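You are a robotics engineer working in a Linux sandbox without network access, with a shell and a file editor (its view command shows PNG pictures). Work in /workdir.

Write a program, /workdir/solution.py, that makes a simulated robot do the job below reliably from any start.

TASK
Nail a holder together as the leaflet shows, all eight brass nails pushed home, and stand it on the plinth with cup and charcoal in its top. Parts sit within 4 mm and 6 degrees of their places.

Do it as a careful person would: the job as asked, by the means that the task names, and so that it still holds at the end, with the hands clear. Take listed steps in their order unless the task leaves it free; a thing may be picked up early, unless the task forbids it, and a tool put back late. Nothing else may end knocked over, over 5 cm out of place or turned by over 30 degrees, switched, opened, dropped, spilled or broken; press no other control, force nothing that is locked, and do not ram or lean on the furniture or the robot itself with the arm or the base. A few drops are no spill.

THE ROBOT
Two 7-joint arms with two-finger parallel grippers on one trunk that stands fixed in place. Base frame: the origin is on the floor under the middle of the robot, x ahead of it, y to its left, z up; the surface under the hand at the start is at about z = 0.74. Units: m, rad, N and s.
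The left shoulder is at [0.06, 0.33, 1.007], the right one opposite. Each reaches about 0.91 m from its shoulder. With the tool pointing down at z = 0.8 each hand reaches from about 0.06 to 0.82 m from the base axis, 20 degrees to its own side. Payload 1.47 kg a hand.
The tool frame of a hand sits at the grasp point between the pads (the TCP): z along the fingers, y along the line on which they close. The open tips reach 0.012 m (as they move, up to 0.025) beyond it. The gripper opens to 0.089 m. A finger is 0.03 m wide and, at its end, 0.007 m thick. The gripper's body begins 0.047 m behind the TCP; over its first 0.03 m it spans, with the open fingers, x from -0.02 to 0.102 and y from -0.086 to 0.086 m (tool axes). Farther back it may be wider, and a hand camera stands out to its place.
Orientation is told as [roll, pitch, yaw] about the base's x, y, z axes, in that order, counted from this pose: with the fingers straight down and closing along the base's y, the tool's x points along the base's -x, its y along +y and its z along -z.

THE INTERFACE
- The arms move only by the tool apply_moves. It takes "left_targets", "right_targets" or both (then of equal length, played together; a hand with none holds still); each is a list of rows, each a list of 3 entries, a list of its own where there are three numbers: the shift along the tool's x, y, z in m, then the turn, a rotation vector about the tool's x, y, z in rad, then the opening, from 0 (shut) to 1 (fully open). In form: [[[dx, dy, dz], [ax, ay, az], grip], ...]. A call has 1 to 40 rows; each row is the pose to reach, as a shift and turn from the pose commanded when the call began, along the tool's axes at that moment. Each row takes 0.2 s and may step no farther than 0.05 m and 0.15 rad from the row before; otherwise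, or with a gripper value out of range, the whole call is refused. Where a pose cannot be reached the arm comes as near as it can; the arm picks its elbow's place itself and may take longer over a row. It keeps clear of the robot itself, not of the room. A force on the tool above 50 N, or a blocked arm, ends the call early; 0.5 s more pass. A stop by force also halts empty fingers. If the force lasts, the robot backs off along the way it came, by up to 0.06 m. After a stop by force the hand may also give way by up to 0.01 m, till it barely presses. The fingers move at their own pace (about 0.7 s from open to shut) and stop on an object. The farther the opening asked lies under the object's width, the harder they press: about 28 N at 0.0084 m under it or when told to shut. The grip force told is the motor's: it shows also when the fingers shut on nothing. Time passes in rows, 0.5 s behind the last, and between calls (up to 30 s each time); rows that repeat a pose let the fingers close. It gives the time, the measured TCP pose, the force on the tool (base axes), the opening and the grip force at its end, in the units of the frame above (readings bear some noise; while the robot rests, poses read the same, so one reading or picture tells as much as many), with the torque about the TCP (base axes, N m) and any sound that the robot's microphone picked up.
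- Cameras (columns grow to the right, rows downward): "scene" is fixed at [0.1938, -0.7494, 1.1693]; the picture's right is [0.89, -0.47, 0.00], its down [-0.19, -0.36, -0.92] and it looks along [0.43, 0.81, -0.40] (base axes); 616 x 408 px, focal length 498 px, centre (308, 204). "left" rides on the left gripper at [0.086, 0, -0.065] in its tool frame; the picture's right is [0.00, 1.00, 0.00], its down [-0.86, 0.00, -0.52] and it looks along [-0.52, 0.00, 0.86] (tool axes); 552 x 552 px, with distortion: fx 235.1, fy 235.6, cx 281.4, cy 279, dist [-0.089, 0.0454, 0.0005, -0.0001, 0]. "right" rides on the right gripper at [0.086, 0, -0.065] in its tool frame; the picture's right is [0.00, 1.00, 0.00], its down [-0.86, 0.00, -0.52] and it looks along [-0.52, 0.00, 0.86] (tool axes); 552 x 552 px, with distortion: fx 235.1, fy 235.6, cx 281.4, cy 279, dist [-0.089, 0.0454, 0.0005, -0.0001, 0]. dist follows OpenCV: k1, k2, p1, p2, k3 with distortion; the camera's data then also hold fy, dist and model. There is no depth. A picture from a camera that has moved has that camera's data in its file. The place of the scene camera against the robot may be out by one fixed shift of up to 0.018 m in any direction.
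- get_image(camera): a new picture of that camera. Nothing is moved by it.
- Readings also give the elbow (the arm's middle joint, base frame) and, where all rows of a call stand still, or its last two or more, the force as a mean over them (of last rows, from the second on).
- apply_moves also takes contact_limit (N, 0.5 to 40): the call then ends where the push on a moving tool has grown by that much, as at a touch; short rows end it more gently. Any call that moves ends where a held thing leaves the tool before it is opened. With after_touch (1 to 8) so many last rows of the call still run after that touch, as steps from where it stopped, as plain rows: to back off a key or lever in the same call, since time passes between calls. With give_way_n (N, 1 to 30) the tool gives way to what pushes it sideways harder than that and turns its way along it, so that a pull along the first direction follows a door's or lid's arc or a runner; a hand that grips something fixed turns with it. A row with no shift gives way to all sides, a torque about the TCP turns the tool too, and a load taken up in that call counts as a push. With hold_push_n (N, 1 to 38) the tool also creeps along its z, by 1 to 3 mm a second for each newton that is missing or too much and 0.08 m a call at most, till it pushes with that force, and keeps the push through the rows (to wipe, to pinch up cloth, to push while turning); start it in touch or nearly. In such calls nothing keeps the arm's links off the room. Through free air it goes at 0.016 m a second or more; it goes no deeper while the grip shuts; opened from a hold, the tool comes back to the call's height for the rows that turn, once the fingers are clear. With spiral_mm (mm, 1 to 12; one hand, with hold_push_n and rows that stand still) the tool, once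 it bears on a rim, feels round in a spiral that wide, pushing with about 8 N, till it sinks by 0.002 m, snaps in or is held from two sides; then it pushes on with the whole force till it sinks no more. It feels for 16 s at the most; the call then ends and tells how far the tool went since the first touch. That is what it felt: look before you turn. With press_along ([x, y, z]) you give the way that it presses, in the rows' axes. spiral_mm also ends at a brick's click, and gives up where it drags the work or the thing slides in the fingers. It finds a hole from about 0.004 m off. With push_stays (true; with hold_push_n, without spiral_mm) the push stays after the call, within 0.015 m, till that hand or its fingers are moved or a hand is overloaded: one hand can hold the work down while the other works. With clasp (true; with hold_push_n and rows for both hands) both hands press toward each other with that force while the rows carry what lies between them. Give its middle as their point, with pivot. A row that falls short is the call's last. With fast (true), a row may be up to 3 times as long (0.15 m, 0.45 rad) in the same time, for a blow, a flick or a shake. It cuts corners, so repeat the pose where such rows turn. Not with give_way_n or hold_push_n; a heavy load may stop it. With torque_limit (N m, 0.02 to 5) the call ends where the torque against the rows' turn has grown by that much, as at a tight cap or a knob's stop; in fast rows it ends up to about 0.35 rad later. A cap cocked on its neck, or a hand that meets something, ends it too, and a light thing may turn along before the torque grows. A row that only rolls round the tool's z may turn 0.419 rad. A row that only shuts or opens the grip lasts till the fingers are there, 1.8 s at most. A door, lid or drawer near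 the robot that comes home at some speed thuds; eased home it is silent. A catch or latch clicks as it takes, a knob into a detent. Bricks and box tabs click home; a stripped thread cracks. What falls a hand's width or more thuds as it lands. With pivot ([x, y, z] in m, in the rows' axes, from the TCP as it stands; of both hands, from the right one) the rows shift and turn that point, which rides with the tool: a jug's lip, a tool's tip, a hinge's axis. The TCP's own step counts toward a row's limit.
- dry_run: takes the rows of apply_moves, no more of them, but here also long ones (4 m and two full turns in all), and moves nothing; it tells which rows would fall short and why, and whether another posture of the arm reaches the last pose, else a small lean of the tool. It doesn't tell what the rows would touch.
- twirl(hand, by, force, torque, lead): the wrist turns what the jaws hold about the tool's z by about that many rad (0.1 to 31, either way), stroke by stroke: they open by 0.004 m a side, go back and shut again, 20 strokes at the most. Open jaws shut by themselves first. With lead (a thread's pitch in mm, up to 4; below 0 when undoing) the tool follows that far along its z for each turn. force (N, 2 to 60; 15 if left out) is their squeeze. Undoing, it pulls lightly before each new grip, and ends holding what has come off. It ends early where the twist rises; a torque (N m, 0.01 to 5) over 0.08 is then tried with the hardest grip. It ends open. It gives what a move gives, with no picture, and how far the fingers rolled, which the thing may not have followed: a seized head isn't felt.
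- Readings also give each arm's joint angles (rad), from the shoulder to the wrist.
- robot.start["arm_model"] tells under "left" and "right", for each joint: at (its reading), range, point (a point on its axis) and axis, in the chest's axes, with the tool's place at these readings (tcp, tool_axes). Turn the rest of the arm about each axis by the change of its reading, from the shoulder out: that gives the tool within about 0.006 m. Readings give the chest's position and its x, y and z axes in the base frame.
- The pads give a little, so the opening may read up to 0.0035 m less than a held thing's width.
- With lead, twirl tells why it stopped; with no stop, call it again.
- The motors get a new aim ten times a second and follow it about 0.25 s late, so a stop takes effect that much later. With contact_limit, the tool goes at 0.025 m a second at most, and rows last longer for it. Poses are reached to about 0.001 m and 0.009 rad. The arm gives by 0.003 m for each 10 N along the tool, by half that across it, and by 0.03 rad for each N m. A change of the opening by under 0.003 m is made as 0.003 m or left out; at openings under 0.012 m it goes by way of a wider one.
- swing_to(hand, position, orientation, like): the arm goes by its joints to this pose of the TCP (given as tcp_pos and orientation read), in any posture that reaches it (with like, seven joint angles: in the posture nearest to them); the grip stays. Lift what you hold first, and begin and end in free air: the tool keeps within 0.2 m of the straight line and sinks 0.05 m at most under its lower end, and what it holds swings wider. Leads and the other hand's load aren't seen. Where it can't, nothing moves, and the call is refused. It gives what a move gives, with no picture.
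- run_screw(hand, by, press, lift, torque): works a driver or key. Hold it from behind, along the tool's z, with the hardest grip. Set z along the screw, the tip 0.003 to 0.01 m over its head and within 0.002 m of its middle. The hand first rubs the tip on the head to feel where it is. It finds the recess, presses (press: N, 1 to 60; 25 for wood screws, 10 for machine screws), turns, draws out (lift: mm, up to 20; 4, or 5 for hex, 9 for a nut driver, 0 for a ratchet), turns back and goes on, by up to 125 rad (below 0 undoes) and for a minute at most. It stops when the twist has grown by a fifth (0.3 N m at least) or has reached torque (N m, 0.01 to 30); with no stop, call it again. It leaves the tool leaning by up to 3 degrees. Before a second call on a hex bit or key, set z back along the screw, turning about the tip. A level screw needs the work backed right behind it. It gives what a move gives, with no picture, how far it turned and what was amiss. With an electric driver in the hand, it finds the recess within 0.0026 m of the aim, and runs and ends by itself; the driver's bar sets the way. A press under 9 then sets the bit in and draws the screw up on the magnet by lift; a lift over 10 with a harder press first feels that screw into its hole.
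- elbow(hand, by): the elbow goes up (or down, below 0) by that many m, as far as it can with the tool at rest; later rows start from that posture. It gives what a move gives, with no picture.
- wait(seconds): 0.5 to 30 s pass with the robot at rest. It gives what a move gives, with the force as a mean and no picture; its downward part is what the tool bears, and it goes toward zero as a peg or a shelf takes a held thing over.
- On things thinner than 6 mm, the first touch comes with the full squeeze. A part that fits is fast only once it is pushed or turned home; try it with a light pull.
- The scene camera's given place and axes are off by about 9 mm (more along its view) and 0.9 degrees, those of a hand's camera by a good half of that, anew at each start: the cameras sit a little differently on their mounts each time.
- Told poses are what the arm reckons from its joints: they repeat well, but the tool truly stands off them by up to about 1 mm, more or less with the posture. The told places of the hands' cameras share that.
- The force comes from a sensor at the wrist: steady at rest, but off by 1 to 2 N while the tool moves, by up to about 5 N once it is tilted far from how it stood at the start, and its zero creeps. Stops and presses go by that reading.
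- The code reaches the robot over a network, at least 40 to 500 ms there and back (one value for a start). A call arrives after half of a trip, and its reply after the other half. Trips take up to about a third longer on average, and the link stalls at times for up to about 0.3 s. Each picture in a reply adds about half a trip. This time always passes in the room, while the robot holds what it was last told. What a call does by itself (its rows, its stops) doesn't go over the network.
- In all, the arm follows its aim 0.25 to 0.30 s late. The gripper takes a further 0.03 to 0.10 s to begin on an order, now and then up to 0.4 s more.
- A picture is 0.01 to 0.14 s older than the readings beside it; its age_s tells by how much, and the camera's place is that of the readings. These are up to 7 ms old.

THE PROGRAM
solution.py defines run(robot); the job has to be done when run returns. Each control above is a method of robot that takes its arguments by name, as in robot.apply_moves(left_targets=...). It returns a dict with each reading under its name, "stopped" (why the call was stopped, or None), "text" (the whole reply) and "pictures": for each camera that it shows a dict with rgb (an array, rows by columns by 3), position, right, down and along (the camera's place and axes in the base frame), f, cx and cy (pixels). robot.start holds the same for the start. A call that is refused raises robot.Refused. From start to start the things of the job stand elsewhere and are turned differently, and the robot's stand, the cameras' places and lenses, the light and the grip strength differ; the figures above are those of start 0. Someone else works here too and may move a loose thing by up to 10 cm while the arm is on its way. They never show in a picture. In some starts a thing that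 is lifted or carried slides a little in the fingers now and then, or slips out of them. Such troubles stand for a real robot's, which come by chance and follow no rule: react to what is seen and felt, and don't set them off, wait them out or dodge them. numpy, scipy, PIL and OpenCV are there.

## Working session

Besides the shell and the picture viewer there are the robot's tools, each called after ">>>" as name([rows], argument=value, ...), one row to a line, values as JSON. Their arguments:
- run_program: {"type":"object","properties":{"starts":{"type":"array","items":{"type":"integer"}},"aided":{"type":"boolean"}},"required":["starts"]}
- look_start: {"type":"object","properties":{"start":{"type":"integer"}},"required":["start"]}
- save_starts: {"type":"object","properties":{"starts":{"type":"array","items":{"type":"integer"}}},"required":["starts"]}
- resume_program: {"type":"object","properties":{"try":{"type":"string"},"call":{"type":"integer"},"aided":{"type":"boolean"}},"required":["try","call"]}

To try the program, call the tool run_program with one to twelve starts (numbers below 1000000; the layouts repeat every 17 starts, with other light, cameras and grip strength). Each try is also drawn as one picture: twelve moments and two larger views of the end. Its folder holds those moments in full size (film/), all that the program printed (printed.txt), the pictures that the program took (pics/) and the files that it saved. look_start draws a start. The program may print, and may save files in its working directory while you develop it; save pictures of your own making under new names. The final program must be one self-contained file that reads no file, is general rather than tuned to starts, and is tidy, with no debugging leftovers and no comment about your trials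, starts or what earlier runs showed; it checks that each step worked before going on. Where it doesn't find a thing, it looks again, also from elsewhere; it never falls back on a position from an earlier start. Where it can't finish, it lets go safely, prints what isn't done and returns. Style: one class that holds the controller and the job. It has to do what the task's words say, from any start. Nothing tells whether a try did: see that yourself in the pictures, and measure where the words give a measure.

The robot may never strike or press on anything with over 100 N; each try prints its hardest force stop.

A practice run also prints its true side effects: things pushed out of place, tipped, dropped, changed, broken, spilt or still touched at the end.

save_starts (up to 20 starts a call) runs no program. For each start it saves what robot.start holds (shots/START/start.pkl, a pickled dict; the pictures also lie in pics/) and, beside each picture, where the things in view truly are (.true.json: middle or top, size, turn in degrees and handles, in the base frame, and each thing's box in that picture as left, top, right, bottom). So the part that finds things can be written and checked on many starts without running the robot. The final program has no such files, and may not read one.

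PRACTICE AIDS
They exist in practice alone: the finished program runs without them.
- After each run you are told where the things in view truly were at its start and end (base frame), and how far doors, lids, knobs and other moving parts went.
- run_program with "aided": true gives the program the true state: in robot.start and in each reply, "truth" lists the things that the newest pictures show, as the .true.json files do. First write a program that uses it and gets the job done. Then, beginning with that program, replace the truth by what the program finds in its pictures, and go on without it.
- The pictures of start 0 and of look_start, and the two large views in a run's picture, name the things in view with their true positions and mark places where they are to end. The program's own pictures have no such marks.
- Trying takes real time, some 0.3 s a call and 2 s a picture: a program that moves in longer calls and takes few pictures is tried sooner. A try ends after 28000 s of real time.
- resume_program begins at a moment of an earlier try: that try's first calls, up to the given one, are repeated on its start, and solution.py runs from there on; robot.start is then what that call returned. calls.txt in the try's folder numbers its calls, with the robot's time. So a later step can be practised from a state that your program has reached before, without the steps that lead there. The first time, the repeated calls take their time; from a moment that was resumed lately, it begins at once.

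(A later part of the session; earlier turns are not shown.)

```bash
cd /workdir; dev/L 035_start152 770 800 200 | grep -v "refused\|STATE"; dev/G 035_start152 800 840 200 | grep -v "push?" | head -20; for r in runs/035_* runs/034_*; do echo $r $(grep "sits charcoal" $r/log.txt | cut -d' ' -f5-8 | tr '\n' '|') $(grep "sits cup" $r/log.txt | cut -d' ' -f5-8| tr '\n' '|'); done
```

```text
#770 1570s move r <[571.2 -371.3 955] [-0.3 0.1 169.4]> e [0.2 0.1 0.3] F [-0.3 0.3 0.1] w 88.7 0.1
#771 1570s pic 96 r place<persist
#771 1570s refit holder 0.7298 <[571.1 -371.1 835.8] [-47.2 -89.9 126.7]> by [0.4483 0.1024 -0.6174] [0.0241 -0.0316 0.0264]
#771 1570s sits cup 0.7771 <[0.3 -0.3 0.1] [-0.4 0 -0]>
#771 1570s === STEP lay the charcoal in the cup
#771 1570s fetch charcoal right 0.0 g0 right 2.0 g0
#772 1575s swing r <[523.4 -224.2 967.8] [-3.5 1.8 147.8]> e [-0.1 0.2 0.1] F [-0.1 0 0.2] w 88.7 0 q [0 -0 0.2 2.1 0 1 0.8]
#772 1575s unlike [0.13 0 -0.13 -0 -0 -0 0]
#773 1577s swing r <[465.1 -73.4 862] [-0.1 0.2 124.2]> e [0.3 0.8 -0.5] F [0 0.3 0.5] w 88.7 0 q [0.6 0.2 0 2.2 -0 0.8 1.5]
#774 1578s move r <[465 -73.9 813] [-0.1 0.2 124.3]> e [0.2 0.3 0.5] F [-0.2 0.3 0.3] w 88.7 0
#775 1578s pic 97 r take<fetch
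#775 1578s refit charcoal 0.8375 <[464.5 -73.4 746.6] [-0 -0 115.2]> by [-0.2795 0.7394 -1.3037] [0.0398 -0.0097 -8.8706]
#776 1581s move r <[464.4 -73.3 810.7] [-0.1 0.2 115.5]> e [-0.1 0.1 -0.5] F [-0.2 0.1 0.2] w 44.4 0.1
#777 1584s move r <[464.3 -73.2 770.8] [-0.1 0.2 115.5]> e [-0.2 0.2 -0.4] F [-0.3 0.3 0.3] w 44.4 0.1
#778 1585s move r <[464.4 -73.1 771] [-0.1 0.2 115]> e [-0.1 0.3 -0.2] F [-0.3 0.2 0.3] w 32.8 26.1
#779 1588s move r <[464.6 -73.6 811.1] [-0.1 0.2 115]> e [0.1 -0.2 -0.1] F [-0.4 0.2 0] w 32.8 25.5
#780 1589s move r <[464.4 -73.8 826.2] [-0.1 0.2 115]> e [-0.1 -0.4 -0] F [-0.5 0.1 0.2] w 32.8 26
#781 1592s swing r <[565.9 -318.9 981.3] [0 -1.8 97.4]> e [0.3 0.2 0.1] F [-0.3 0.2 0] w 32.8 25.1 q [0 0.1 0 1.9 0 1.2 1.4]
#782 1594s swing r <[571.7 -370.4 977.3] [0.1 -0.2 79.3]> e [0.7 0.6 -0.3] F [-0.3 0.4 0.1] w 32.8 25.2 q [-0 0.1 -0.1 1.8 0 1.2 1.7]
#783 1596s move r <[570.8 -370.7 953] [0.1 -0.2 79.4]> e [-0.2 0.3 0.4] F [-0.1 0 0.3] w 32.8 25.3
#784 1596s pic 98 r place<persist
#784 1596s refit charcoal 0.8135 <[570.7 -370.6 929.2] [0.1 0.9 74]> by [-0.3374 0.1162 -0.5835] [0.0233 1.0925 5.4366]
#784 1596s refit cup 0.8687 <[572.4 -370.3 862.6] [-0.3 -0 -100.5]> by [1.6233 1.05 -0.0562] [0.0013 -0.0029 0.0357]
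#785 1598s move r <[572.9 -371 947.5] [0.3 -1 85]> e [0.3 -0.3 0.6] F [-0.1 0 0.5] w 32.8 25.5
#786 1602s move r <[572.8 -370.9 912.2] [0.4 -1 85]> e [0.2 -0.2 0.3] F [-0.3 -0.3 0.2] w 32.8 25.4
#787 1604s move r <[572.9 -370.9 912.6] [0.3 -1 85]> e [0.3 -0.2 0.4] F [-0.1 -0.2 0.3] w 32.8 25.7
#788 1605s move r <[572.9 -370.9 912.5] [0.3 -1 85]> e [0.3 -0.2 0.3] F [-0.2 -0.1 0.4] w 36 0.1
#789 1608s move r <[572.5 -371.2 972.4] [0.3 -1 85]> e [-0.1 -0.5 0.2] F [-0.4 -0.2 -0.3] w 36 0
#790 1610s move r <[572.4 -371.1 972.9] [0.4 -1 85]> e [-0.2 -0.4 0.7] F [-0.5 -0.1 0.4] w 88.4 0
#791 1610s pic 99 r place<persist
#791 1610s refit cup 0.373 <[573 -369.2 862.5] [-0.4 -0 -99.7]> by [0.6382 1.0953 -0.1448] [0 0.0947 0.8045]
#791 1610s sits charcoal 0.3286 <[0.3 0.1 0.2] [-0 0 -0]>
#791 1610s refit charcoal 0.4258 <[568.3 -377.3 886.7] [3.7 -6.2 77.6]> by [-4.1633 -7.2861 11.4321] [6.8222 2.1713 -1.6527]
#792 1614s swing r <[605.1 -363.6 1002.2] [-0.1 -0.1 166.5]> e [0.4 -0.2 0.4] F [-0.5 0 0.3] w 88.4 0 q [-0.1 0.2 0.1 1.6 -0 1.3 0.2]
#793 1614s pic 100 r look<looks_at
#794 1617s swing r <[496.6 -297.4 994.9] [-9.1 8.1 132.8]> e [-0.3 0.6 -0.2] F [-0.1 0.1 0.6] w 88.4 0 q [0.1 -0.3 0 2.3 -0 0.9 0.9]
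#795 1617s pic 101 r look<looks_at
#796 1621s swing r <[494.2 -434.8 995.5] [9 7.9 -141.7]> e [-0.3 -0.2 0.3] F [-0.3 0.1 0.6] w 88.4 0.1 q [-0.2 -0.2 -0.1 2.3 -0 0.9 -0.9]
#797 1621s pic 102 r look<looks_at
#797 1621s refit cup 0.3592 <[565.5 -382 862.2] [-0.2 -0.1 -99.9]> by [-6.8479 -11.7533 -0.4352] [-0.1029 -0.0145 0.6146]
#797 1621s sits charcoal 0.3164 <[0.3 -0.8 0.4] [0 0 -0]>
#797 1621s refit charcoal 0.4262 <[568.3 -370.8 895.5] [1.7 2.2 78.8]> by [-5.0092 -0.6793 20.0239] [-1.8174 1.7543 -0.6548]
#797 1621s refit charcoal 0.3957 <[568.7 -370.6 894.8] [-2.2 -0.1 83]> by [-4.5658 -0.4827 19.3119] [-0.2464 -2.4931 3.5384]
#797 1621s TROUBLE the charcoal isn't where it was 
#798 1628s swing l <[420.1 299.6 959.6] [0.1 0.1 -134.9]> e [0.1 -0.4 -0.4] F [-0.5 0.7 0.5] w 0 22.7 q [0.1 -0.4 -0 2.4 -0 1.1 0.9]
#799 1632s swing r <[662.6 -336 982.5] [-0.2 -0 97.8]> e [0.4 0.1 0.2] F [-0.2 -0.4 0.3] w 88.4 0.1 q [0 0.5 -0.1 1.4 0 1.3 1.4]
#800 1632s pic 103 r look<looks_at
#809 1645s found charcoal 0.53 <[614.3 -388.3 770.1] [101 31.1 87.1]> [0.16 0.17 0.29 0.17 0.31 0.29 0.27 0.02 0.18 0.19 0.18 0.2 0 0 0 0 0 0 0 0 0 0 0 0 0 0 0 0 0 0 0 0.54 0.33 0.47 0.34 0.52 0.23 0.
#813 1681s refit charcoal 0.34 <[614.1 -388 770.8] [101.1 31.2 86.6]> by[-0.15 0.22 0.63] [-0.04 0.10 -0.50]
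#813 1681s TROUBLE the charcoal isn't where it was 
#831 1710s found charcoal 0.77 <[572.6 -362.8 876] [-178.9 -0.4 46.1]> [0.4 0.27 0.23 0.3 0.3 0.14 0.27 0.02 0.39 0.23 0.1 0.11 0.02 0 0.76 0.36 0.17 0 0.78 0.35 0.21 0 0.75 0.17 0 0.39 0.16 0.35 0.33
#831 1710s TROUBLE there is no way to shift the charcoal 
#832 1741s TROUBLE there is no way to shift the charcoal 
#832 1741s TROUBLE there is no way to shift the charcoal 
#832 1741s TROUBLE there is no way to shift the charcoal 
#832 1741s TROUBLE there is no way to shift the charcoal 
#832 1741s TROUBLE there is no way to shift the charcoal 
runs/035_start128 0.6891 <[0.8 -1.2 -0.7]| 0.6797 <[-0.2 0 -0.6]|
runs/035_start138 0.8596 <[0.9 -0.2 -0.3]| 0.7847 <[0.3 -0.3 1.1]|
runs/035_start139 0.8275 <[0.8 -0.3 -0.3]| 0.8026 <[-0.8 -1 0.6]|
runs/035_start140 0.2219 <[-0.5 0.7 -0.4]| 0.7667 <[-0.5 1 0.8]|
runs/035_start141 0.5551 <[-0.2 -0.1 -0.1]|0.5833 <[-0.3 0.8 -0.4]| 0.6555 <[0.3 -0.3 0.3]|
runs/035_start144 0.6531 <[0.1 -0.1 -0.4]| 0.752 <[-0.3 -0.5 0.1]|
runs/035_start145 0.832 <[-0.9 0.1 -0.8]| 0.7485 <[-0.1 0 0.5]|
runs/035_start148 0.5978 <[-1.7 0 0.4]| 0.6855 <[0.1 -0.9 1.8]|
runs/035_start149 0.8119 <[1 -0.1 -0.3]| 0.7985 <[-0.7 0.8 0.3]|
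runs/035_start152 0.3286 <[0.3 0.1 0.2]|0.3164 <[0.3 -0.8 0.4]| 0.7771 <[0.3 -0.3 0.1]|
runs/035_start157 0.4534 <[0.3 0.3 0.4]| 0.7387 <[0.2 1.2 0.8]|
runs/035_start74 0.7276 <[-0.4 -0.7 -0.5]| 0.7244 <[-0.2 0.3 -0.4]|
runs/034_start108 0.7238 <[1.1 -0.7 -0.6]| 0.7991 <[0 0.2 0.3]|
runs/034_start119 0.7955 <[0.7 0.3 -0.6]| 0.7932 <[0.6 0.4 0.6]|
runs/034_start120 0.8396 <[1 -0.3 -0.4]| 0.828 <[-0.1 0.5 -0.1]|
runs/034_start123
runs/034_start126 0.8084 <[1.5 -0.5 -1.2]| 0.7175 <[-0.2 -0.2 0.4]|
runs/034_start128
runs/034_start129 0.7804 <[1.4 0.2 -0.5]| 0.752 <[-0 0.7 0.1]|
runs/034_start130 0.7622 <[-0.5 -0.2 -0.6]| 0.7523 <[0.6 -0.1 0.1]|
runs/034_start133 0.8537 <[-0.8 1 -0.5]| 0.7052 <[-0.1 -0.4 0.6]|
runs/034_start134 0.6387 <[-0.6 0.6 -0.5]| 0.773 <[-0 0.5 0.6]|
runs/034_start74 0.6433 <[0.8 -1.6 -0.6]| 0.7135 <[-0.1 0.2 -0.6]|
runs/034_start91 0.791 <[-1 -0.5 -0.6]| 0.7777 <[-0.3 -0.2 0.4]|
```

```bash
cd /workdir && ls && ls src dev && wc -l src/*.py && ls -d */ | head -50
```

```text
dev
pics
runs
shots
solution.py
src
start0
tmp
dev:
G
L
P
T
base0.py
build.py
cal0.py
crop.py
fitjig.py
fitparts.py
fitparts2.py
geo.py
home.py
hooks.py
lib.py
mont.py
nails.py
nt.py
ov.py
sag.py
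spot.py
sub.py
survey.py
t1.py
t_cal.py
t_clear.py
t_col.py
t_drop.py
t_end.py
t_fall2.py
t_fallen.py
t_far.py
t_find.py
t_hard.py
t_held.py
t_ho.py
t_hole.py
t_hole2.py
t_inhand.py
t_jig.py
t_lean.py
t_map.py
t_meet.py
t_nail.py
t_nails.py
t_nplan.py
t_rough.py
t_rough2.py
t_route.py
t_slide.py
t_slide0.py
t_spots.py
t_tilt.py
t_truth.py
t_ways.py
tr.py
tri0.py
x_a.py
x_all.py
x_b.py
x_c.py
x_force.py
x_pad.py
x_rim.py
x_survey.py
x_sw2.py
x_swing.py

src:
a_math.py
b_shape.py
c_parts.py
d_view.py
e_fallen.py
e_nail.py
e_ways.py
f_job.py
g_find.py
h_handle.py
i_carry.py
j_work.py
   173 src/a_math.py
   150 src/b_shape.py
   141 src/c_parts.py
   241 src/d_view.py
   103 src/e_fallen.py
   154 src/e_nail.py
   136 src/e_ways.py
   408 src/f_job.py
   137 src/g_find.py
   161 src/h_handle.py
   254 src/i_carry.py
   203 src/j_work.py
  2261 total
dev/
pics/
runs/
shots/
src/
start0/
tmp/
```

```bash
cd /workdir && cat src/a_math.py src/b_shape.py src/c_parts.py
```

```text
import contextlib
import functools
import itertools
from types import SimpleNamespace

import cv2
import numpy as np
from scipy.linalg import orth
from scipy.ndimage import distance_transform_edt, map_coordinates
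from scipy.optimize import differential_evolution
from scipy.sparse.csgraph import dijkstra
from scipy.spatial import ConvexHull
from scipy.spatial.distance import cdist
from scipy.spatial.transform import Rotation

MM = 0.001
DEG = np.pi / 180
LEFT, RIGHT = "left", "right"
OTHER = {LEFT: RIGHT, RIGHT: LEFT}
SIDE = {LEFT: 1, RIGHT: -1}


# Poses are 4 x 4 matrices.

def shift(x=0.0, y=0.0, z=0.0):
    pose = np.eye(4)
    pose[:3, 3] = x, y, z
    return pose


def at_mm(x=0.0, y=0.0, z=0.0):
    return shift(x * MM, y * MM, z * MM)


def turn(x=0.0, y=0.0, z=0.0):
    pose = np.eye(4)
    pose[:3, :3] = cv2.Rodrigues(np.array([x, y, z], float))[0]
    return pose


def turn_between(a, b):
    return turn(*unit(np.cross(a, b)) * np.arccos(np.clip(np.dot(a, b), -1, 1)))


def inverse(pose):
    out = np.eye(4)
    out[:3, :3] = pose[:3, :3].T
    out[:3, 3] = -pose[:3, 3] @ pose[:3, :3]
    return out


def rotvec(pose):
    return Rotation.from_matrix(pose[:3, :3]).as_rotvec()


def carry(pose, points):
    return np.asarray(points, float) @ pose[:3, :3].T + pose[:3, 3]


def placed(pose, position):
    out = pose.copy()
    out[:3, 3] = position
    return out


def heading(pose):
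    return np.arctan2(pose[1, 0], pose[0, 0])


def norm(v):
    return np.linalg.norm(v, axis=-1)


def unit(v):
    return v / np.maximum(norm(v), 1e-12)[..., None]


def dot(a, b):
    return (a * b).sum(-1)


def wrap(angle):
    return (angle + np.pi) % (2 * np.pi) - np.pi


def apart(a, b):
    """The distance and the angle between two poses."""
    return norm(a[:3, 3] - b[:3, 3]), norm(rotvec(inverse(a) @ b))


def close(a, b, distance, angle):
    return np.less(apart(a, b), (distance, angle)).all()


DOWN, OVER, ON_EDGE = turn(y=np.pi), turn(x=np.pi), turn(x=np.pi / 2)


# Arm kinematics, from the model that the robot tells.

def arm_from(model, chest):
    tool = np.eye(4)
    tool[:3, :3] = Rotation.from_matrix(np.transpose(model["tool_axes"])).as_matrix()
    tool[:3, 3] = model["tcp"]
    return SimpleNamespace(at=np.array(model["at"]), range=np.array(model["range"]), tool=chest @ tool,
                           point=carry(chest, model["point"]), axis=unit(np.array(model["axis"]) @ chest[:3, :3].T))


def hinge(arm, joint, angles):
    """The motions of one joint turned by each of the angles."""
    out = np.tile(np.eye(4), (len(angles), 1, 1))
    skew = np.cross(np.eye(3), arm.axis[joint])
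    out[:, :3, :3] += np.sin(angles)[:, None, None] * skew + (1 - np.cos(angles))[:, None, None] * (skew @ skew)
    out[:, :3, 3] = arm.point[joint] - out[:, :3, :3] @ arm.point[joint]
    return out


def each(motions, point):
    return motions[:, :3, :3] @ point + motions[:, :3, 3]


def forward(arm, postures):
    """Tool poses, elbows and wrists for rows of joint angles."""
    change = np.atleast_2d(postures) - arm.at
    chain = list(itertools.accumulate((hinge(arm, j, change[:, j]) for j in range(7)), np.matmul))
    return chain[6] @ arm.tool, each(chain[2], arm.point[3]), each(chain[3], arm.point[4])


def longest(arm):
    return norm(arm.point[3] - arm.point[0]) + norm(arm.point[4] - arm.point[3])


def overreach(arm, pose):
    """By how much the arm is too short for a pose."""
    wrist, shoulder = carry(inverse(arm.tool), arm.point[4]), carry(inverse(pose), arm.point[0])
    return np.hypot(norm(shoulder[:2]) - norm(wrist[:2]), shoulder[2] - wrist[2]) - longest(arm)


def angle_about(axis, a, b):
    return np.arctan2(dot(np.cross(a, b), axis), dot(a, b) - dot(a, axis) * dot(b, axis))


def two_hinges(first, second, a, b, branch):
    """Angles about two axes at right angles that take a to b, and whether there are any."""
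    along_first, along_second = dot(b, first), dot(a, second)
    rest = dot(b, b) - along_first ** 2 - along_second ** 2
    between = (along_first[:, None] * first + along_second[:, None] * second
               + (branch * np.sqrt(np.maximum(rest, 0)))[:, None] * np.cross(first, second))
    return angle_about(first, between, b), angle_about(second, a, between), rest >= 0


def postures_for(arm, pose, count=180):
    """Rows of joint angles that reach the pose, spread over the arm's self-motion."""
    shoulder, elbow, wrist = arm.point[0], arm.point[3], arm.point[4]
    last = np.linspace(*arm.range[6], count) - arm.at[6]
    six = pose @ inverse(arm.tool) @ hinge(arm, 6, -last)
    upper, fore = shoulder - elbow, wrist - elbow
    cosine = (dot(upper, upper) + dot(fore, fore) - norm(each(six, wrist) - shoulder) ** 2) / (2 * norm(upper) * norm(fore))
    pick = np.repeat(np.flatnonzero(abs(cosine) < 1), 4)
    if not len(pick):
        return np.zeros((0, 7))
    six, q = six[pick], np.zeros((len(pick), 7))
    bend = angle_about(arm.axis[3], upper, fore)
    q[:, 6], q[:, 3] = last[pick], np.sign(bend) * np.arccos(cosine[pick]) - bend
    q[:, 5], q[:, 4], good = two_hinges(-arm.axis[5], -arm.axis[4], each(hinge(arm, 3, -q[:, 3]), shoulder) - wrist,
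                                        each(np.linalg.inv(six), shoulder) - wrist, np.resize([1, 1, -1, -1], len(q)))
    ball = (six @ hinge(arm, 5, -q[:, 5]) @ hinge(arm, 4, -q[:, 4]) @ hinge(arm, 3, -q[:, 3]))[:, :3, :3]
    q[:, 0], q[:, 1], _ = two_hinges(arm.axis[0], arm.axis[1], np.tile(arm.axis[2], (len(q), 1)),
                                     ball @ arm.axis[2], np.resize([1, -1], len(q)))
    rest = (hinge(arm, 1, -q[:, 1]) @ hinge(arm, 0, -q[:, 0]))[:, :3, :3] @ ball
    q[:, 2] = angle_about(arm.axis[2], arm.axis[1], rest @ arm.axis[1])
    middle = arm.range.mean(1)
    q = wrap(q + arm.at - middle) + middle
    return q[good & (q > arm.range[:, 0]).all(1) & (q < arm.range[:, 1]).all(1)]


# Shapes: corners, edges with the normals of their two faces, and convex solids as rows of planes.

def convex(corners):
    corners = np.array(corners, float) * MM
    hull = ConvexHull(corners)
    edges, faces = [], []
    for i, neighbours in enumerate(hull.neighbors):
        for k, j in enumerate(neighbours):
            if j > i and hull.equations[i, :3] @ hull.equations[j, :3] < 0.96:
                edges.append(np.delete(hull.simplices[i], k))
                faces.append(hull.equations[[i, j], :3])
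    return SimpleNamespace(corners=corners, edges=np.array(edges), faces=np.array(faces),
                           solids=[np.unique(hull.equations.round(5), axis=0)])


def box(x, y, z):
    return convex(list(itertools.product(x, y, z)))


def ring(outline, face):
    """The edges of a closed outline that runs anticlockwise round its material; face is 1 on top, -1 below."""
    corners = np.array(outline, float) * MM
    index = np.arange(len(corners))
    outward = unit(np.cross(np.roll(corners, -1, 0) - corners, [0, 0, 1]))
    return SimpleNamespace(corners=corners, edges=np.c_[index, np.roll(index, -1)], solids=[],
                           faces=np.stack([outward, np.tile([0.0, 0.0, face], (len(index), 1))], 1))


def filling(shape):
    """The same body without edges."""
    return SimpleNamespace(corners=shape.corners, edges=shape.edges[:0], faces=shape.faces[:0], solids=shape.solids)


def union(*shapes):
    first = np.cumsum([0] + [len(s.corners) for s in shapes])
    return SimpleNamespace(corners=np.vstack([s.corners for s in shapes]),
                           edges=np.vstack([s.edges + n for s, n in zip(shapes, first)]),
                           faces=np.vstack([s.faces for s in shapes]), solids=sum((s.solids for s in shapes), []))


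def joined(*parts):
    """Parts as one body, without the seams."""
    def bare(part):
        keep = gap_to(part.corners[part.edges].mean(1), union(*[p for p in parts if p is not part]).solids) > 0.6 * MM
        return SimpleNamespace(corners=part.corners, edges=part.edges[keep], faces=part.faces[keep], solids=part.solids)

    return union(*map(bare, parts))


def solids_at(shape, pose):
    back = inverse(pose)
    return [planes @ back for planes in shape.solids]


def moved(shape, pose):
    return SimpleNamespace(corners=carry(pose, shape.corners), edges=shape.edges,
                           faces=shape.faces @ pose[:3, :3].T, solids=solids_at(shape, pose))


def edge_samples(shape, spacing=3 * MM):
    """Points along the edges, with the edges' directions and faces."""
    start, end = shape.corners[shape.edges[:, 0]], shape.corners[shape.edges[:, 1]]
    counts = np.round(norm(end - start) / spacing).astype(int)
    edge = np.repeat(np.arange(len(counts)), counts)
    part = np.concatenate([(np.arange(n) + 0.7) / (n + 0.4) for n in counts])[:, None]
    return SimpleNamespace(points=start[edge] * (1 - part) + end[edge] * part, along=unit(end - start)[edge],
                           faces=shape.faces[edge], edge=edge, part=part)


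def hidden(eye, points, solids):
    """Which points have a solid between themselves and the eye."""
    out = np.zeros(len(points), bool)
    rays = points - eye
    for planes in solids:
        height, rate = planes[:, :3] @ eye + planes[:, 3] + 0.3 * MM, planes[:, :3] @ rays.T
        crossing = -height[:, None] / np.where(abs(rate) < 1e-12, 1e-12, rate)
        out |= np.where(rate <= -1e-12, crossing, 0).max(0) < np.where(rate > -1e-12, crossing, 1).min(0)
    return out


def grown(solids, margin):
    return [planes - [0, 0, 0, margin] for planes in solids]


def gap_to(points, solids):
    """A lower bound of each point's distance from the solids."""
    columns, out = np.vstack([points.reshape(-1, 3).T, np.ones(points.size // 3)]), np.full(points.size // 3, np.inf)
    for planes in solids:
        out = np.minimum(out, (planes @ columns).max(0))
    return out.reshape(points.shape[:-1])


def core_of(shape):
    """Points inside a shape, but not deep in a hollow."""
    points = 0.7 * shape.corners + 0.3 * shape.corners.mean(0)
    gap = gap_to(points, shape.solids)
    return points[gap < max(gap.min(), 0) + MM]


def tip_reach(width):
    """How far the finger tips stand beyond the TCP at an opening."""
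    return np.sqrt(0.055 ** 2 - (width / 2 - 0.0085) ** 2) - 0.0298


def hand_shape(width, margin=0.0):
    """Fingers, knuckles and body of a hand, in its tool frame."""
    half, tip, m = width / 2 / MM, tip_reach(width) / MM, margin / MM
    parts = [convex([(x * a, y * b, z) for x, y, z in ((25 + m, 52 + m, m - 46), (37 + m, 52 + m, -150))
                     for a in (-1, 1) for b in (-1, 1)])]
    for side in (-1, 1):
        parts.append(box((-16 - m, 16 + m), (side * (half - m), side * (half + 7 + m)), (tip - 55, tip + m)))
        parts.append(box((-9 - m, 9 + m), (side * half, side * (half + 14 + m)), (tip - 55, tip - 11 + m)))
        parts.append(convex([(x, side * y, z) for x in (-17 - m, 17 + m) for y, z in (
            (half - m, tip - 42 + m), (half + 19 + m, tip - 42 + m), (half * 0.8 + 52 + m, tip - 64 - half / 3 + m),
            (half * 0.8 + 52 + m, -85), (10, -85))]))
    return union(*parts)


@functools.lru_cache(None)
def whole_hand(width_mm):
    """A hand with its camera, its cable and the wrist."""
    return union(hand_shape(width_mm * MM), box((-62, -30), (-20, 20), (-123, -77)), box((30, 116), (-22, 22), (-122, -57)),
                 convex([(55 * np.cos(a), 55 * np.sin(a), z) for a in np.arange(8) * np.pi / 4 for z in (-150, -330)]))


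def filled(corners):
    """Points all over a convex body."""
    pairs = np.array(list(itertools.combinations(corners, 2)))
    return np.vstack([corners] + [pairs[:, 0] * part + pairs[:, 1] * (1 - part) for part in (0.25, 0.5, 0.75)])


@functools.lru_cache(None)
def hand_probes(width_mm):
    """Points that stand for the hand in its tool frame, and the room that each needs."""
    half, tip = width_mm / 2, tip_reach(width_mm * MM) / MM
    bodies = [(1, [(x, 50 * b, z) for x, z in ((-18, -47), (28, -47), (-25, -77), (28, -77)) for b in (-1, 0, 1)]),
              (3, [(x * a, y * b, z) for x, y, z in ((27, 49, -95), (37, 42, -150)) for a in (-1, 1) for b in (-1, 1)]),
              (1, list(itertools.product((-53, -35), (-16, 16), (-118, -84))))]
    for side in (-1, 1):
        bodies += [(0, [(a * x, side * y, z) for a in (-1, 1) for y in (half, half + 7) for x, z in ((13, tip), (15.5, tip - 4))]),
                   (0.5, list(itertools.product((-15.5, 15.5), (side * half, side * (half + 7)), (tip - 42, tip - 8)))),
                   (0.5, list(itertools.product((-9, 9), [side * (half + 14)], (tip - 42, tip - 10)))),
                   (1.5, [(a * x, side * y, z) for a in (-1, 1) for x, y, z in (
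                       (16, half + 2, tip - 42), (16, half + 18, tip - 42), (9, half * 0.75 + 54, tip - 63 - half / 2.5))])]
    groups = [(room, filled(np.array(corners, float))) for room, corners in bodies]
    groups += [(23, [(89, 0, -84)]), (14, [(70, 0, -100), (52, 0, -112)]), (54, [(0, 0, z) for z in (-170, -210, -250)])]
    return (np.vstack([points for _, points in groups]) * MM,
            np.concatenate([np.full(len(points), room) for room, points in groups]) * MM)


# The things, in mm. Panels, holder and bays have x toward the wide end, y across the holder and z up as they lie in the jig.

THICK = 7.5
FLARE, RISE = 0.083, 0.062
HOLE_X = 50


def half_width(x):
    return 41.6 + FLARE * x


def half_depth(x):
    return 28.2 + RISE * x


def slab(outline, low, high, fillings):
    top, bottom = ring([(x, y, high) for x, y in outline], 1), ring([(x, y, low) for x, y in outline], -1)
    faces = np.stack([top.faces[:, 0], np.roll(top.faces[:, 0], 1, 0)], 1)
    sharp = np.flatnonzero(dot(faces[:, 0], faces[:, 1]) < 0.9)
    uprights = SimpleNamespace(corners=np.vstack([top.corners, bottom.corners]), edges=np.c_[sharp, sharp + len(outline)],
                               faces=faces[sharp], solids=[])
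    return union(top, bottom, uprights, *[filling(convex([(x, y, z) for x, y in part for z in (low, high)])) for part in fillings])


def panel_shape(end, half, horn, notch, narrow, wide):
    side = [(notch - end, -narrow), (-end, horn - half(-end)), (-end, -half(-end)),
            (end, -half(end)), (end, horn - half(end)), (end - notch, -wide)]
    middle = [(x, s * half(x)) for x in (notch - end, end - notch) for s in (-1, 1)]
    return slab(side + [(x, -y) for x, y in side[::-1]], -THICK / 2, THICK / 2,
                [middle, side[1:5], [(x, -y) for x, y in side[1:5]]])


def jig_shape():
    def wall(x):
        return half_width(x) + 0.7

    parts = [ring([(-106, -149.4, 12), (88, -149.4, 12), (88, 149.4, 12), (-106, 149.4, 12)], 1),
             filling(box((-106, 88), (-149.4, 149.4), (0, 12)))]
    for y0, floor in ((75, 33.7), (-75, 21.4)):
        parts.append(convex([(x, y0 + s * (wall(x) + 10), z) for x in (-88, 88) for s in (-1, 1) for z in (12, floor - RISE * x)]))
        for s, (e, inner) in itertools.product((-1, 1), ((-1, 27.2), (1, 40.2))):
            def profile(x, thickness):
                low, top = floor - RISE * x, 97.4 + RISE * x
                return (0, low), (thickness, low), (thickness, top), (2.3, top), (0, top - 2.9)

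            parts.append(convex([(x, y0 + s * (wall(x) + d), z) for x in (e * 63.6, e * 88) for d, z in profile(x, 10)]))
            parts.append(convex([(e * (80 + d), y0 + s * y, z) for y in (inner, wall(e * 80)) for d, z in profile(e * 84, 8)]))
    parts.append(convex([(x, 75 + s * (33.2 + FLARE * x - d), z - RISE * x) for x in (-48.9, 48.9) for s in (-1, 1)
                         for d, z in ((0, 33.7), (0, 59.9), (2.9, 64.8))]))
    for e in (-1, 1):
        parts.append(convex([(e * x, 75 + s * wall(e * x), 33.7 - RISE * e * 80 + z) for s in (-1, 1)
                             for x, z in ((77, 0), (82.1, 0), (82.1, 13.4), (80, 13.4), (77, 7.6))]))
    return union(*parts)


def plinth_shape():
    half = [(46, -46), (46, -24.4), (39, -15.8), (39, 15.8), (46, 24.4), (46, 46)]
    base = slab(half + [(-x, -y) for x, y in half], 0, 17.5,
                [list(itertools.product(x, y)) for x, y in (((-39, 39), (-46, 46)), ((-46, 46), (24, 46)), ((-46, 46), (-46, -24)))])
    return union(base, convex([(a * (22 - d), b * (26 - d), z) for a in (-1, 1) for b in (-1, 1)
                               for d, z in ((0, 17.5), (0, 36.8), (2.7, 41.5))]))


def cup_shape():
    def rim(x, y, z):
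        half = [(x, 4 - y), (x, y - 4), (x - 4, y), (4 - x, y)]
        return [(a, b, z) for a, b in half] + [(-a, -b, z) for a, b in half]

    top, foot = rim(28.2, 35.5, 40), rim(23.8, 30.4, 0)
    walls = [[(x * k, y * k, z) for x, y, z in (top[i], top[i - 1], foot[i], foot[i - 1]) for k in (0.975, 1)] for i in range(8)]
    return union(ring(top, 1), ring(foot, -1), ring(rim(23.2, 29.6, 0.8), 1),
                 *[filling(convex(wall)) for wall in walls + [foot + rim(23.8, 30.4, 0.8)]],
                 *[box((s * 28.2, s * 42), (-19, 19), (39.3, 40.1)) for s in (-1, 1)])


def circle(radius, count):
    return [(radius * np.cos(a), radius * np.sin(a)) for a in np.arange(count) * 2 * np.pi / count]


def mouths(outline, *poses):
    """The edges of an opening at each pose in the upper face of a part, and likewise in its lower face."""
    edges = ring([(x, y, 0) for x, y in outline], 1)
    edges.faces[:, 0] = edges.faces[:, 1]
    return union(*[moved(edges, side @ pose) for pose in poses for side in (np.eye(4), OVER)])


KEYHOLE = [(-18.3, 0), (-13.5, 9), (-7, 13.6), (-3, 11), (7.5, 13.5), (15, 11.5), (21, 6.3), (23.4, 0)]
HOLES = np.array([(x, s * (half_width(x) - THICK / 2), THICK / 2) for x in (-HOLE_X, HOLE_X) for s in (-1, 1)]) * MM
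FACE_PANEL = union(panel_shape(79, half_width, 6.4, 12.9, 15.5, 26.7), mouths(circle(1.4, 8), *[shift(*hole) for hole in HOLES]),
                   mouths(KEYHOLE + [(x, -y) for x, y in KEYHOLE[-2:0:-1]], at_mm(z=THICK / 2)))
SIDE_PANEL = union(moved(panel_shape(75.7, half_depth, 4.8, 10, 9.7, 17.5), ON_EDGE),
                   mouths(circle(1.4, 8), *[at_mm(x, 0, half_depth(x)) for x in (-HOLE_X, HOLE_X)]))
JIG, PLINTH, CUP = jig_shape(), plinth_shape(), cup_shape()
CHARCOAL = slab(circle(16.7, 16), -8, 8, [circle(16.7, 16)])
NAIL_BLOCK = box((-40, 40), (-75, 75), (0, 13))
SLOTTED_BLOCK = box((-50, 50), (-42, 42), (0, 28))
RACK = box((-43, 43), (-110, 110), (0, 19.5))
STANDS = {"rack": (RACK, "keyhole panel"), "slotted block": (SLOTTED_BLOCK, "side panel")}
LEAFLET = union(convex([(x, y, z) for y in (-211, 211) for x, z in ((0, 1), (148, 265), (151, 264), (3, 0))]),
                filling(convex([(x, y, z) for y in (-200, 200) for x, z in ((3, 0), (149, 262), (153, 262), (195, 0))])))

# The table top round the jig, which is screwed to it, and what borders on it: the wall and the next bench.
TABLE_TOP = 0.74
TABLE = np.array([(-0.23, -0.52), (0.3, 0.46)])
HANDY = 0.42, -0.08
BORDERS = union(box((295, 400), (-900, 900), (0, 900)), box((-300, 300), (550, 900), (0, 60)), box((-300, 300), (720, 900), (0, 280)))

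# Places: the panels in the holder, the holder in the bays and on the plinth, the cup in the holder, the charcoal in the cup.
SIDE_PLACES = [shift(y=s * (half_width(0) - THICK / 2) * MM) @ turn(z=s * np.arctan(FLARE)) for s in (-1, 1)]
FACE_PLACE = shift(z=(half_depth(0) + THICK / 2) * MM) @ turn(y=-np.arctan(RISE))
BAY_A, BAY_B = shift(0, 75 * MM, 62 * MM), shift(0, -75 * MM, 62 * MM)
ON_PLINTH = shift(z=96.5 * MM) @ turn(y=-90 * DEG)
CUP_PLACE = turn(y=90 * DEG) @ shift(z=(66 - 39.3) * MM)
CHARCOAL_PLACE = shift(z=12.5 * MM)
SIDES = union(*[moved(SIDE_PANEL, place) for place in SIDE_PLACES])
TROUGH = joined(SIDES, moved(FACE_PANEL, FACE_PLACE))
HOLDER = joined(TROUGH, moved(FACE_PANEL, OVER @ FACE_PLACE))

# How the loose things rest, above the table top.
SIDE_REST = shift(z=40.3 * MM) @ turn(y=-np.arctan(RISE))
FACE_REST = shift(z=23.6 * MM)
CHARCOAL_REST = shift(z=8 * MM)

# The hands.
WIDE_OPEN = 0.0888
LIMB = convex([(x, y, z) for x, y in circle(55, 8) for z in (-35, 360)])
EYE = np.array([0.086, 0, -0.065])
SIGHT = unit(np.array([-0.3, 0, 1]))
AROUND = np.array([(x, y, 0) for x, y in circle(15 * MM, 6)])

# A nail as balls (x, y, z, radius), with its origin in the middle of the head and z toward the point.
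NAIL_LENGTH, HEAD_RADIUS, HEAD_HALF = 20 * MM, 4.5 * MM, 2 * MM
NAIL_POINT = np.array([0, 0, NAIL_LENGTH])
NAIL_BALLS = np.array([(0, 0, z, min(1.05, 0.3 * (20 - z))) for z in np.linspace(2.5, 19, 18)] + [(0, 0, 0.2, 2.1)]
                      + [(x, y, 1.1, 1.5) for x, y in circle(3.15, 14)] + [(x, y, 0.3, 1.9) for x, y in circle(2.1, 7)]) * MM
NAIL = union(convex([(x, y, z) for x, y in circle(4.5, 12) for z in (-1.5, 2)]), box((-1, 1), (-1, 1), (2, 20)))
LYING_NAILS = [turn(z=yaw * DEG) @ turn(y=90 * DEG) @ at_mm(z=-along) for yaw in range(0, 360, 12) for along in (0, 3, 8)]
SPIRAL = np.array([(0, 0), (1.2, 0.5), (1.2, -0.5), (2.2, 0.4), (-1, 0.5), (-1, -0.5), (2.2, -0.5), (0, 1.2), (0, -1.2), (-2, 0), (0, 0)]) * MM
UPRIGHT_NAILS = [at_mm(x, y, -2.5) for x in (-4, 0, 4) for y in (-4, 0, 4)]
```

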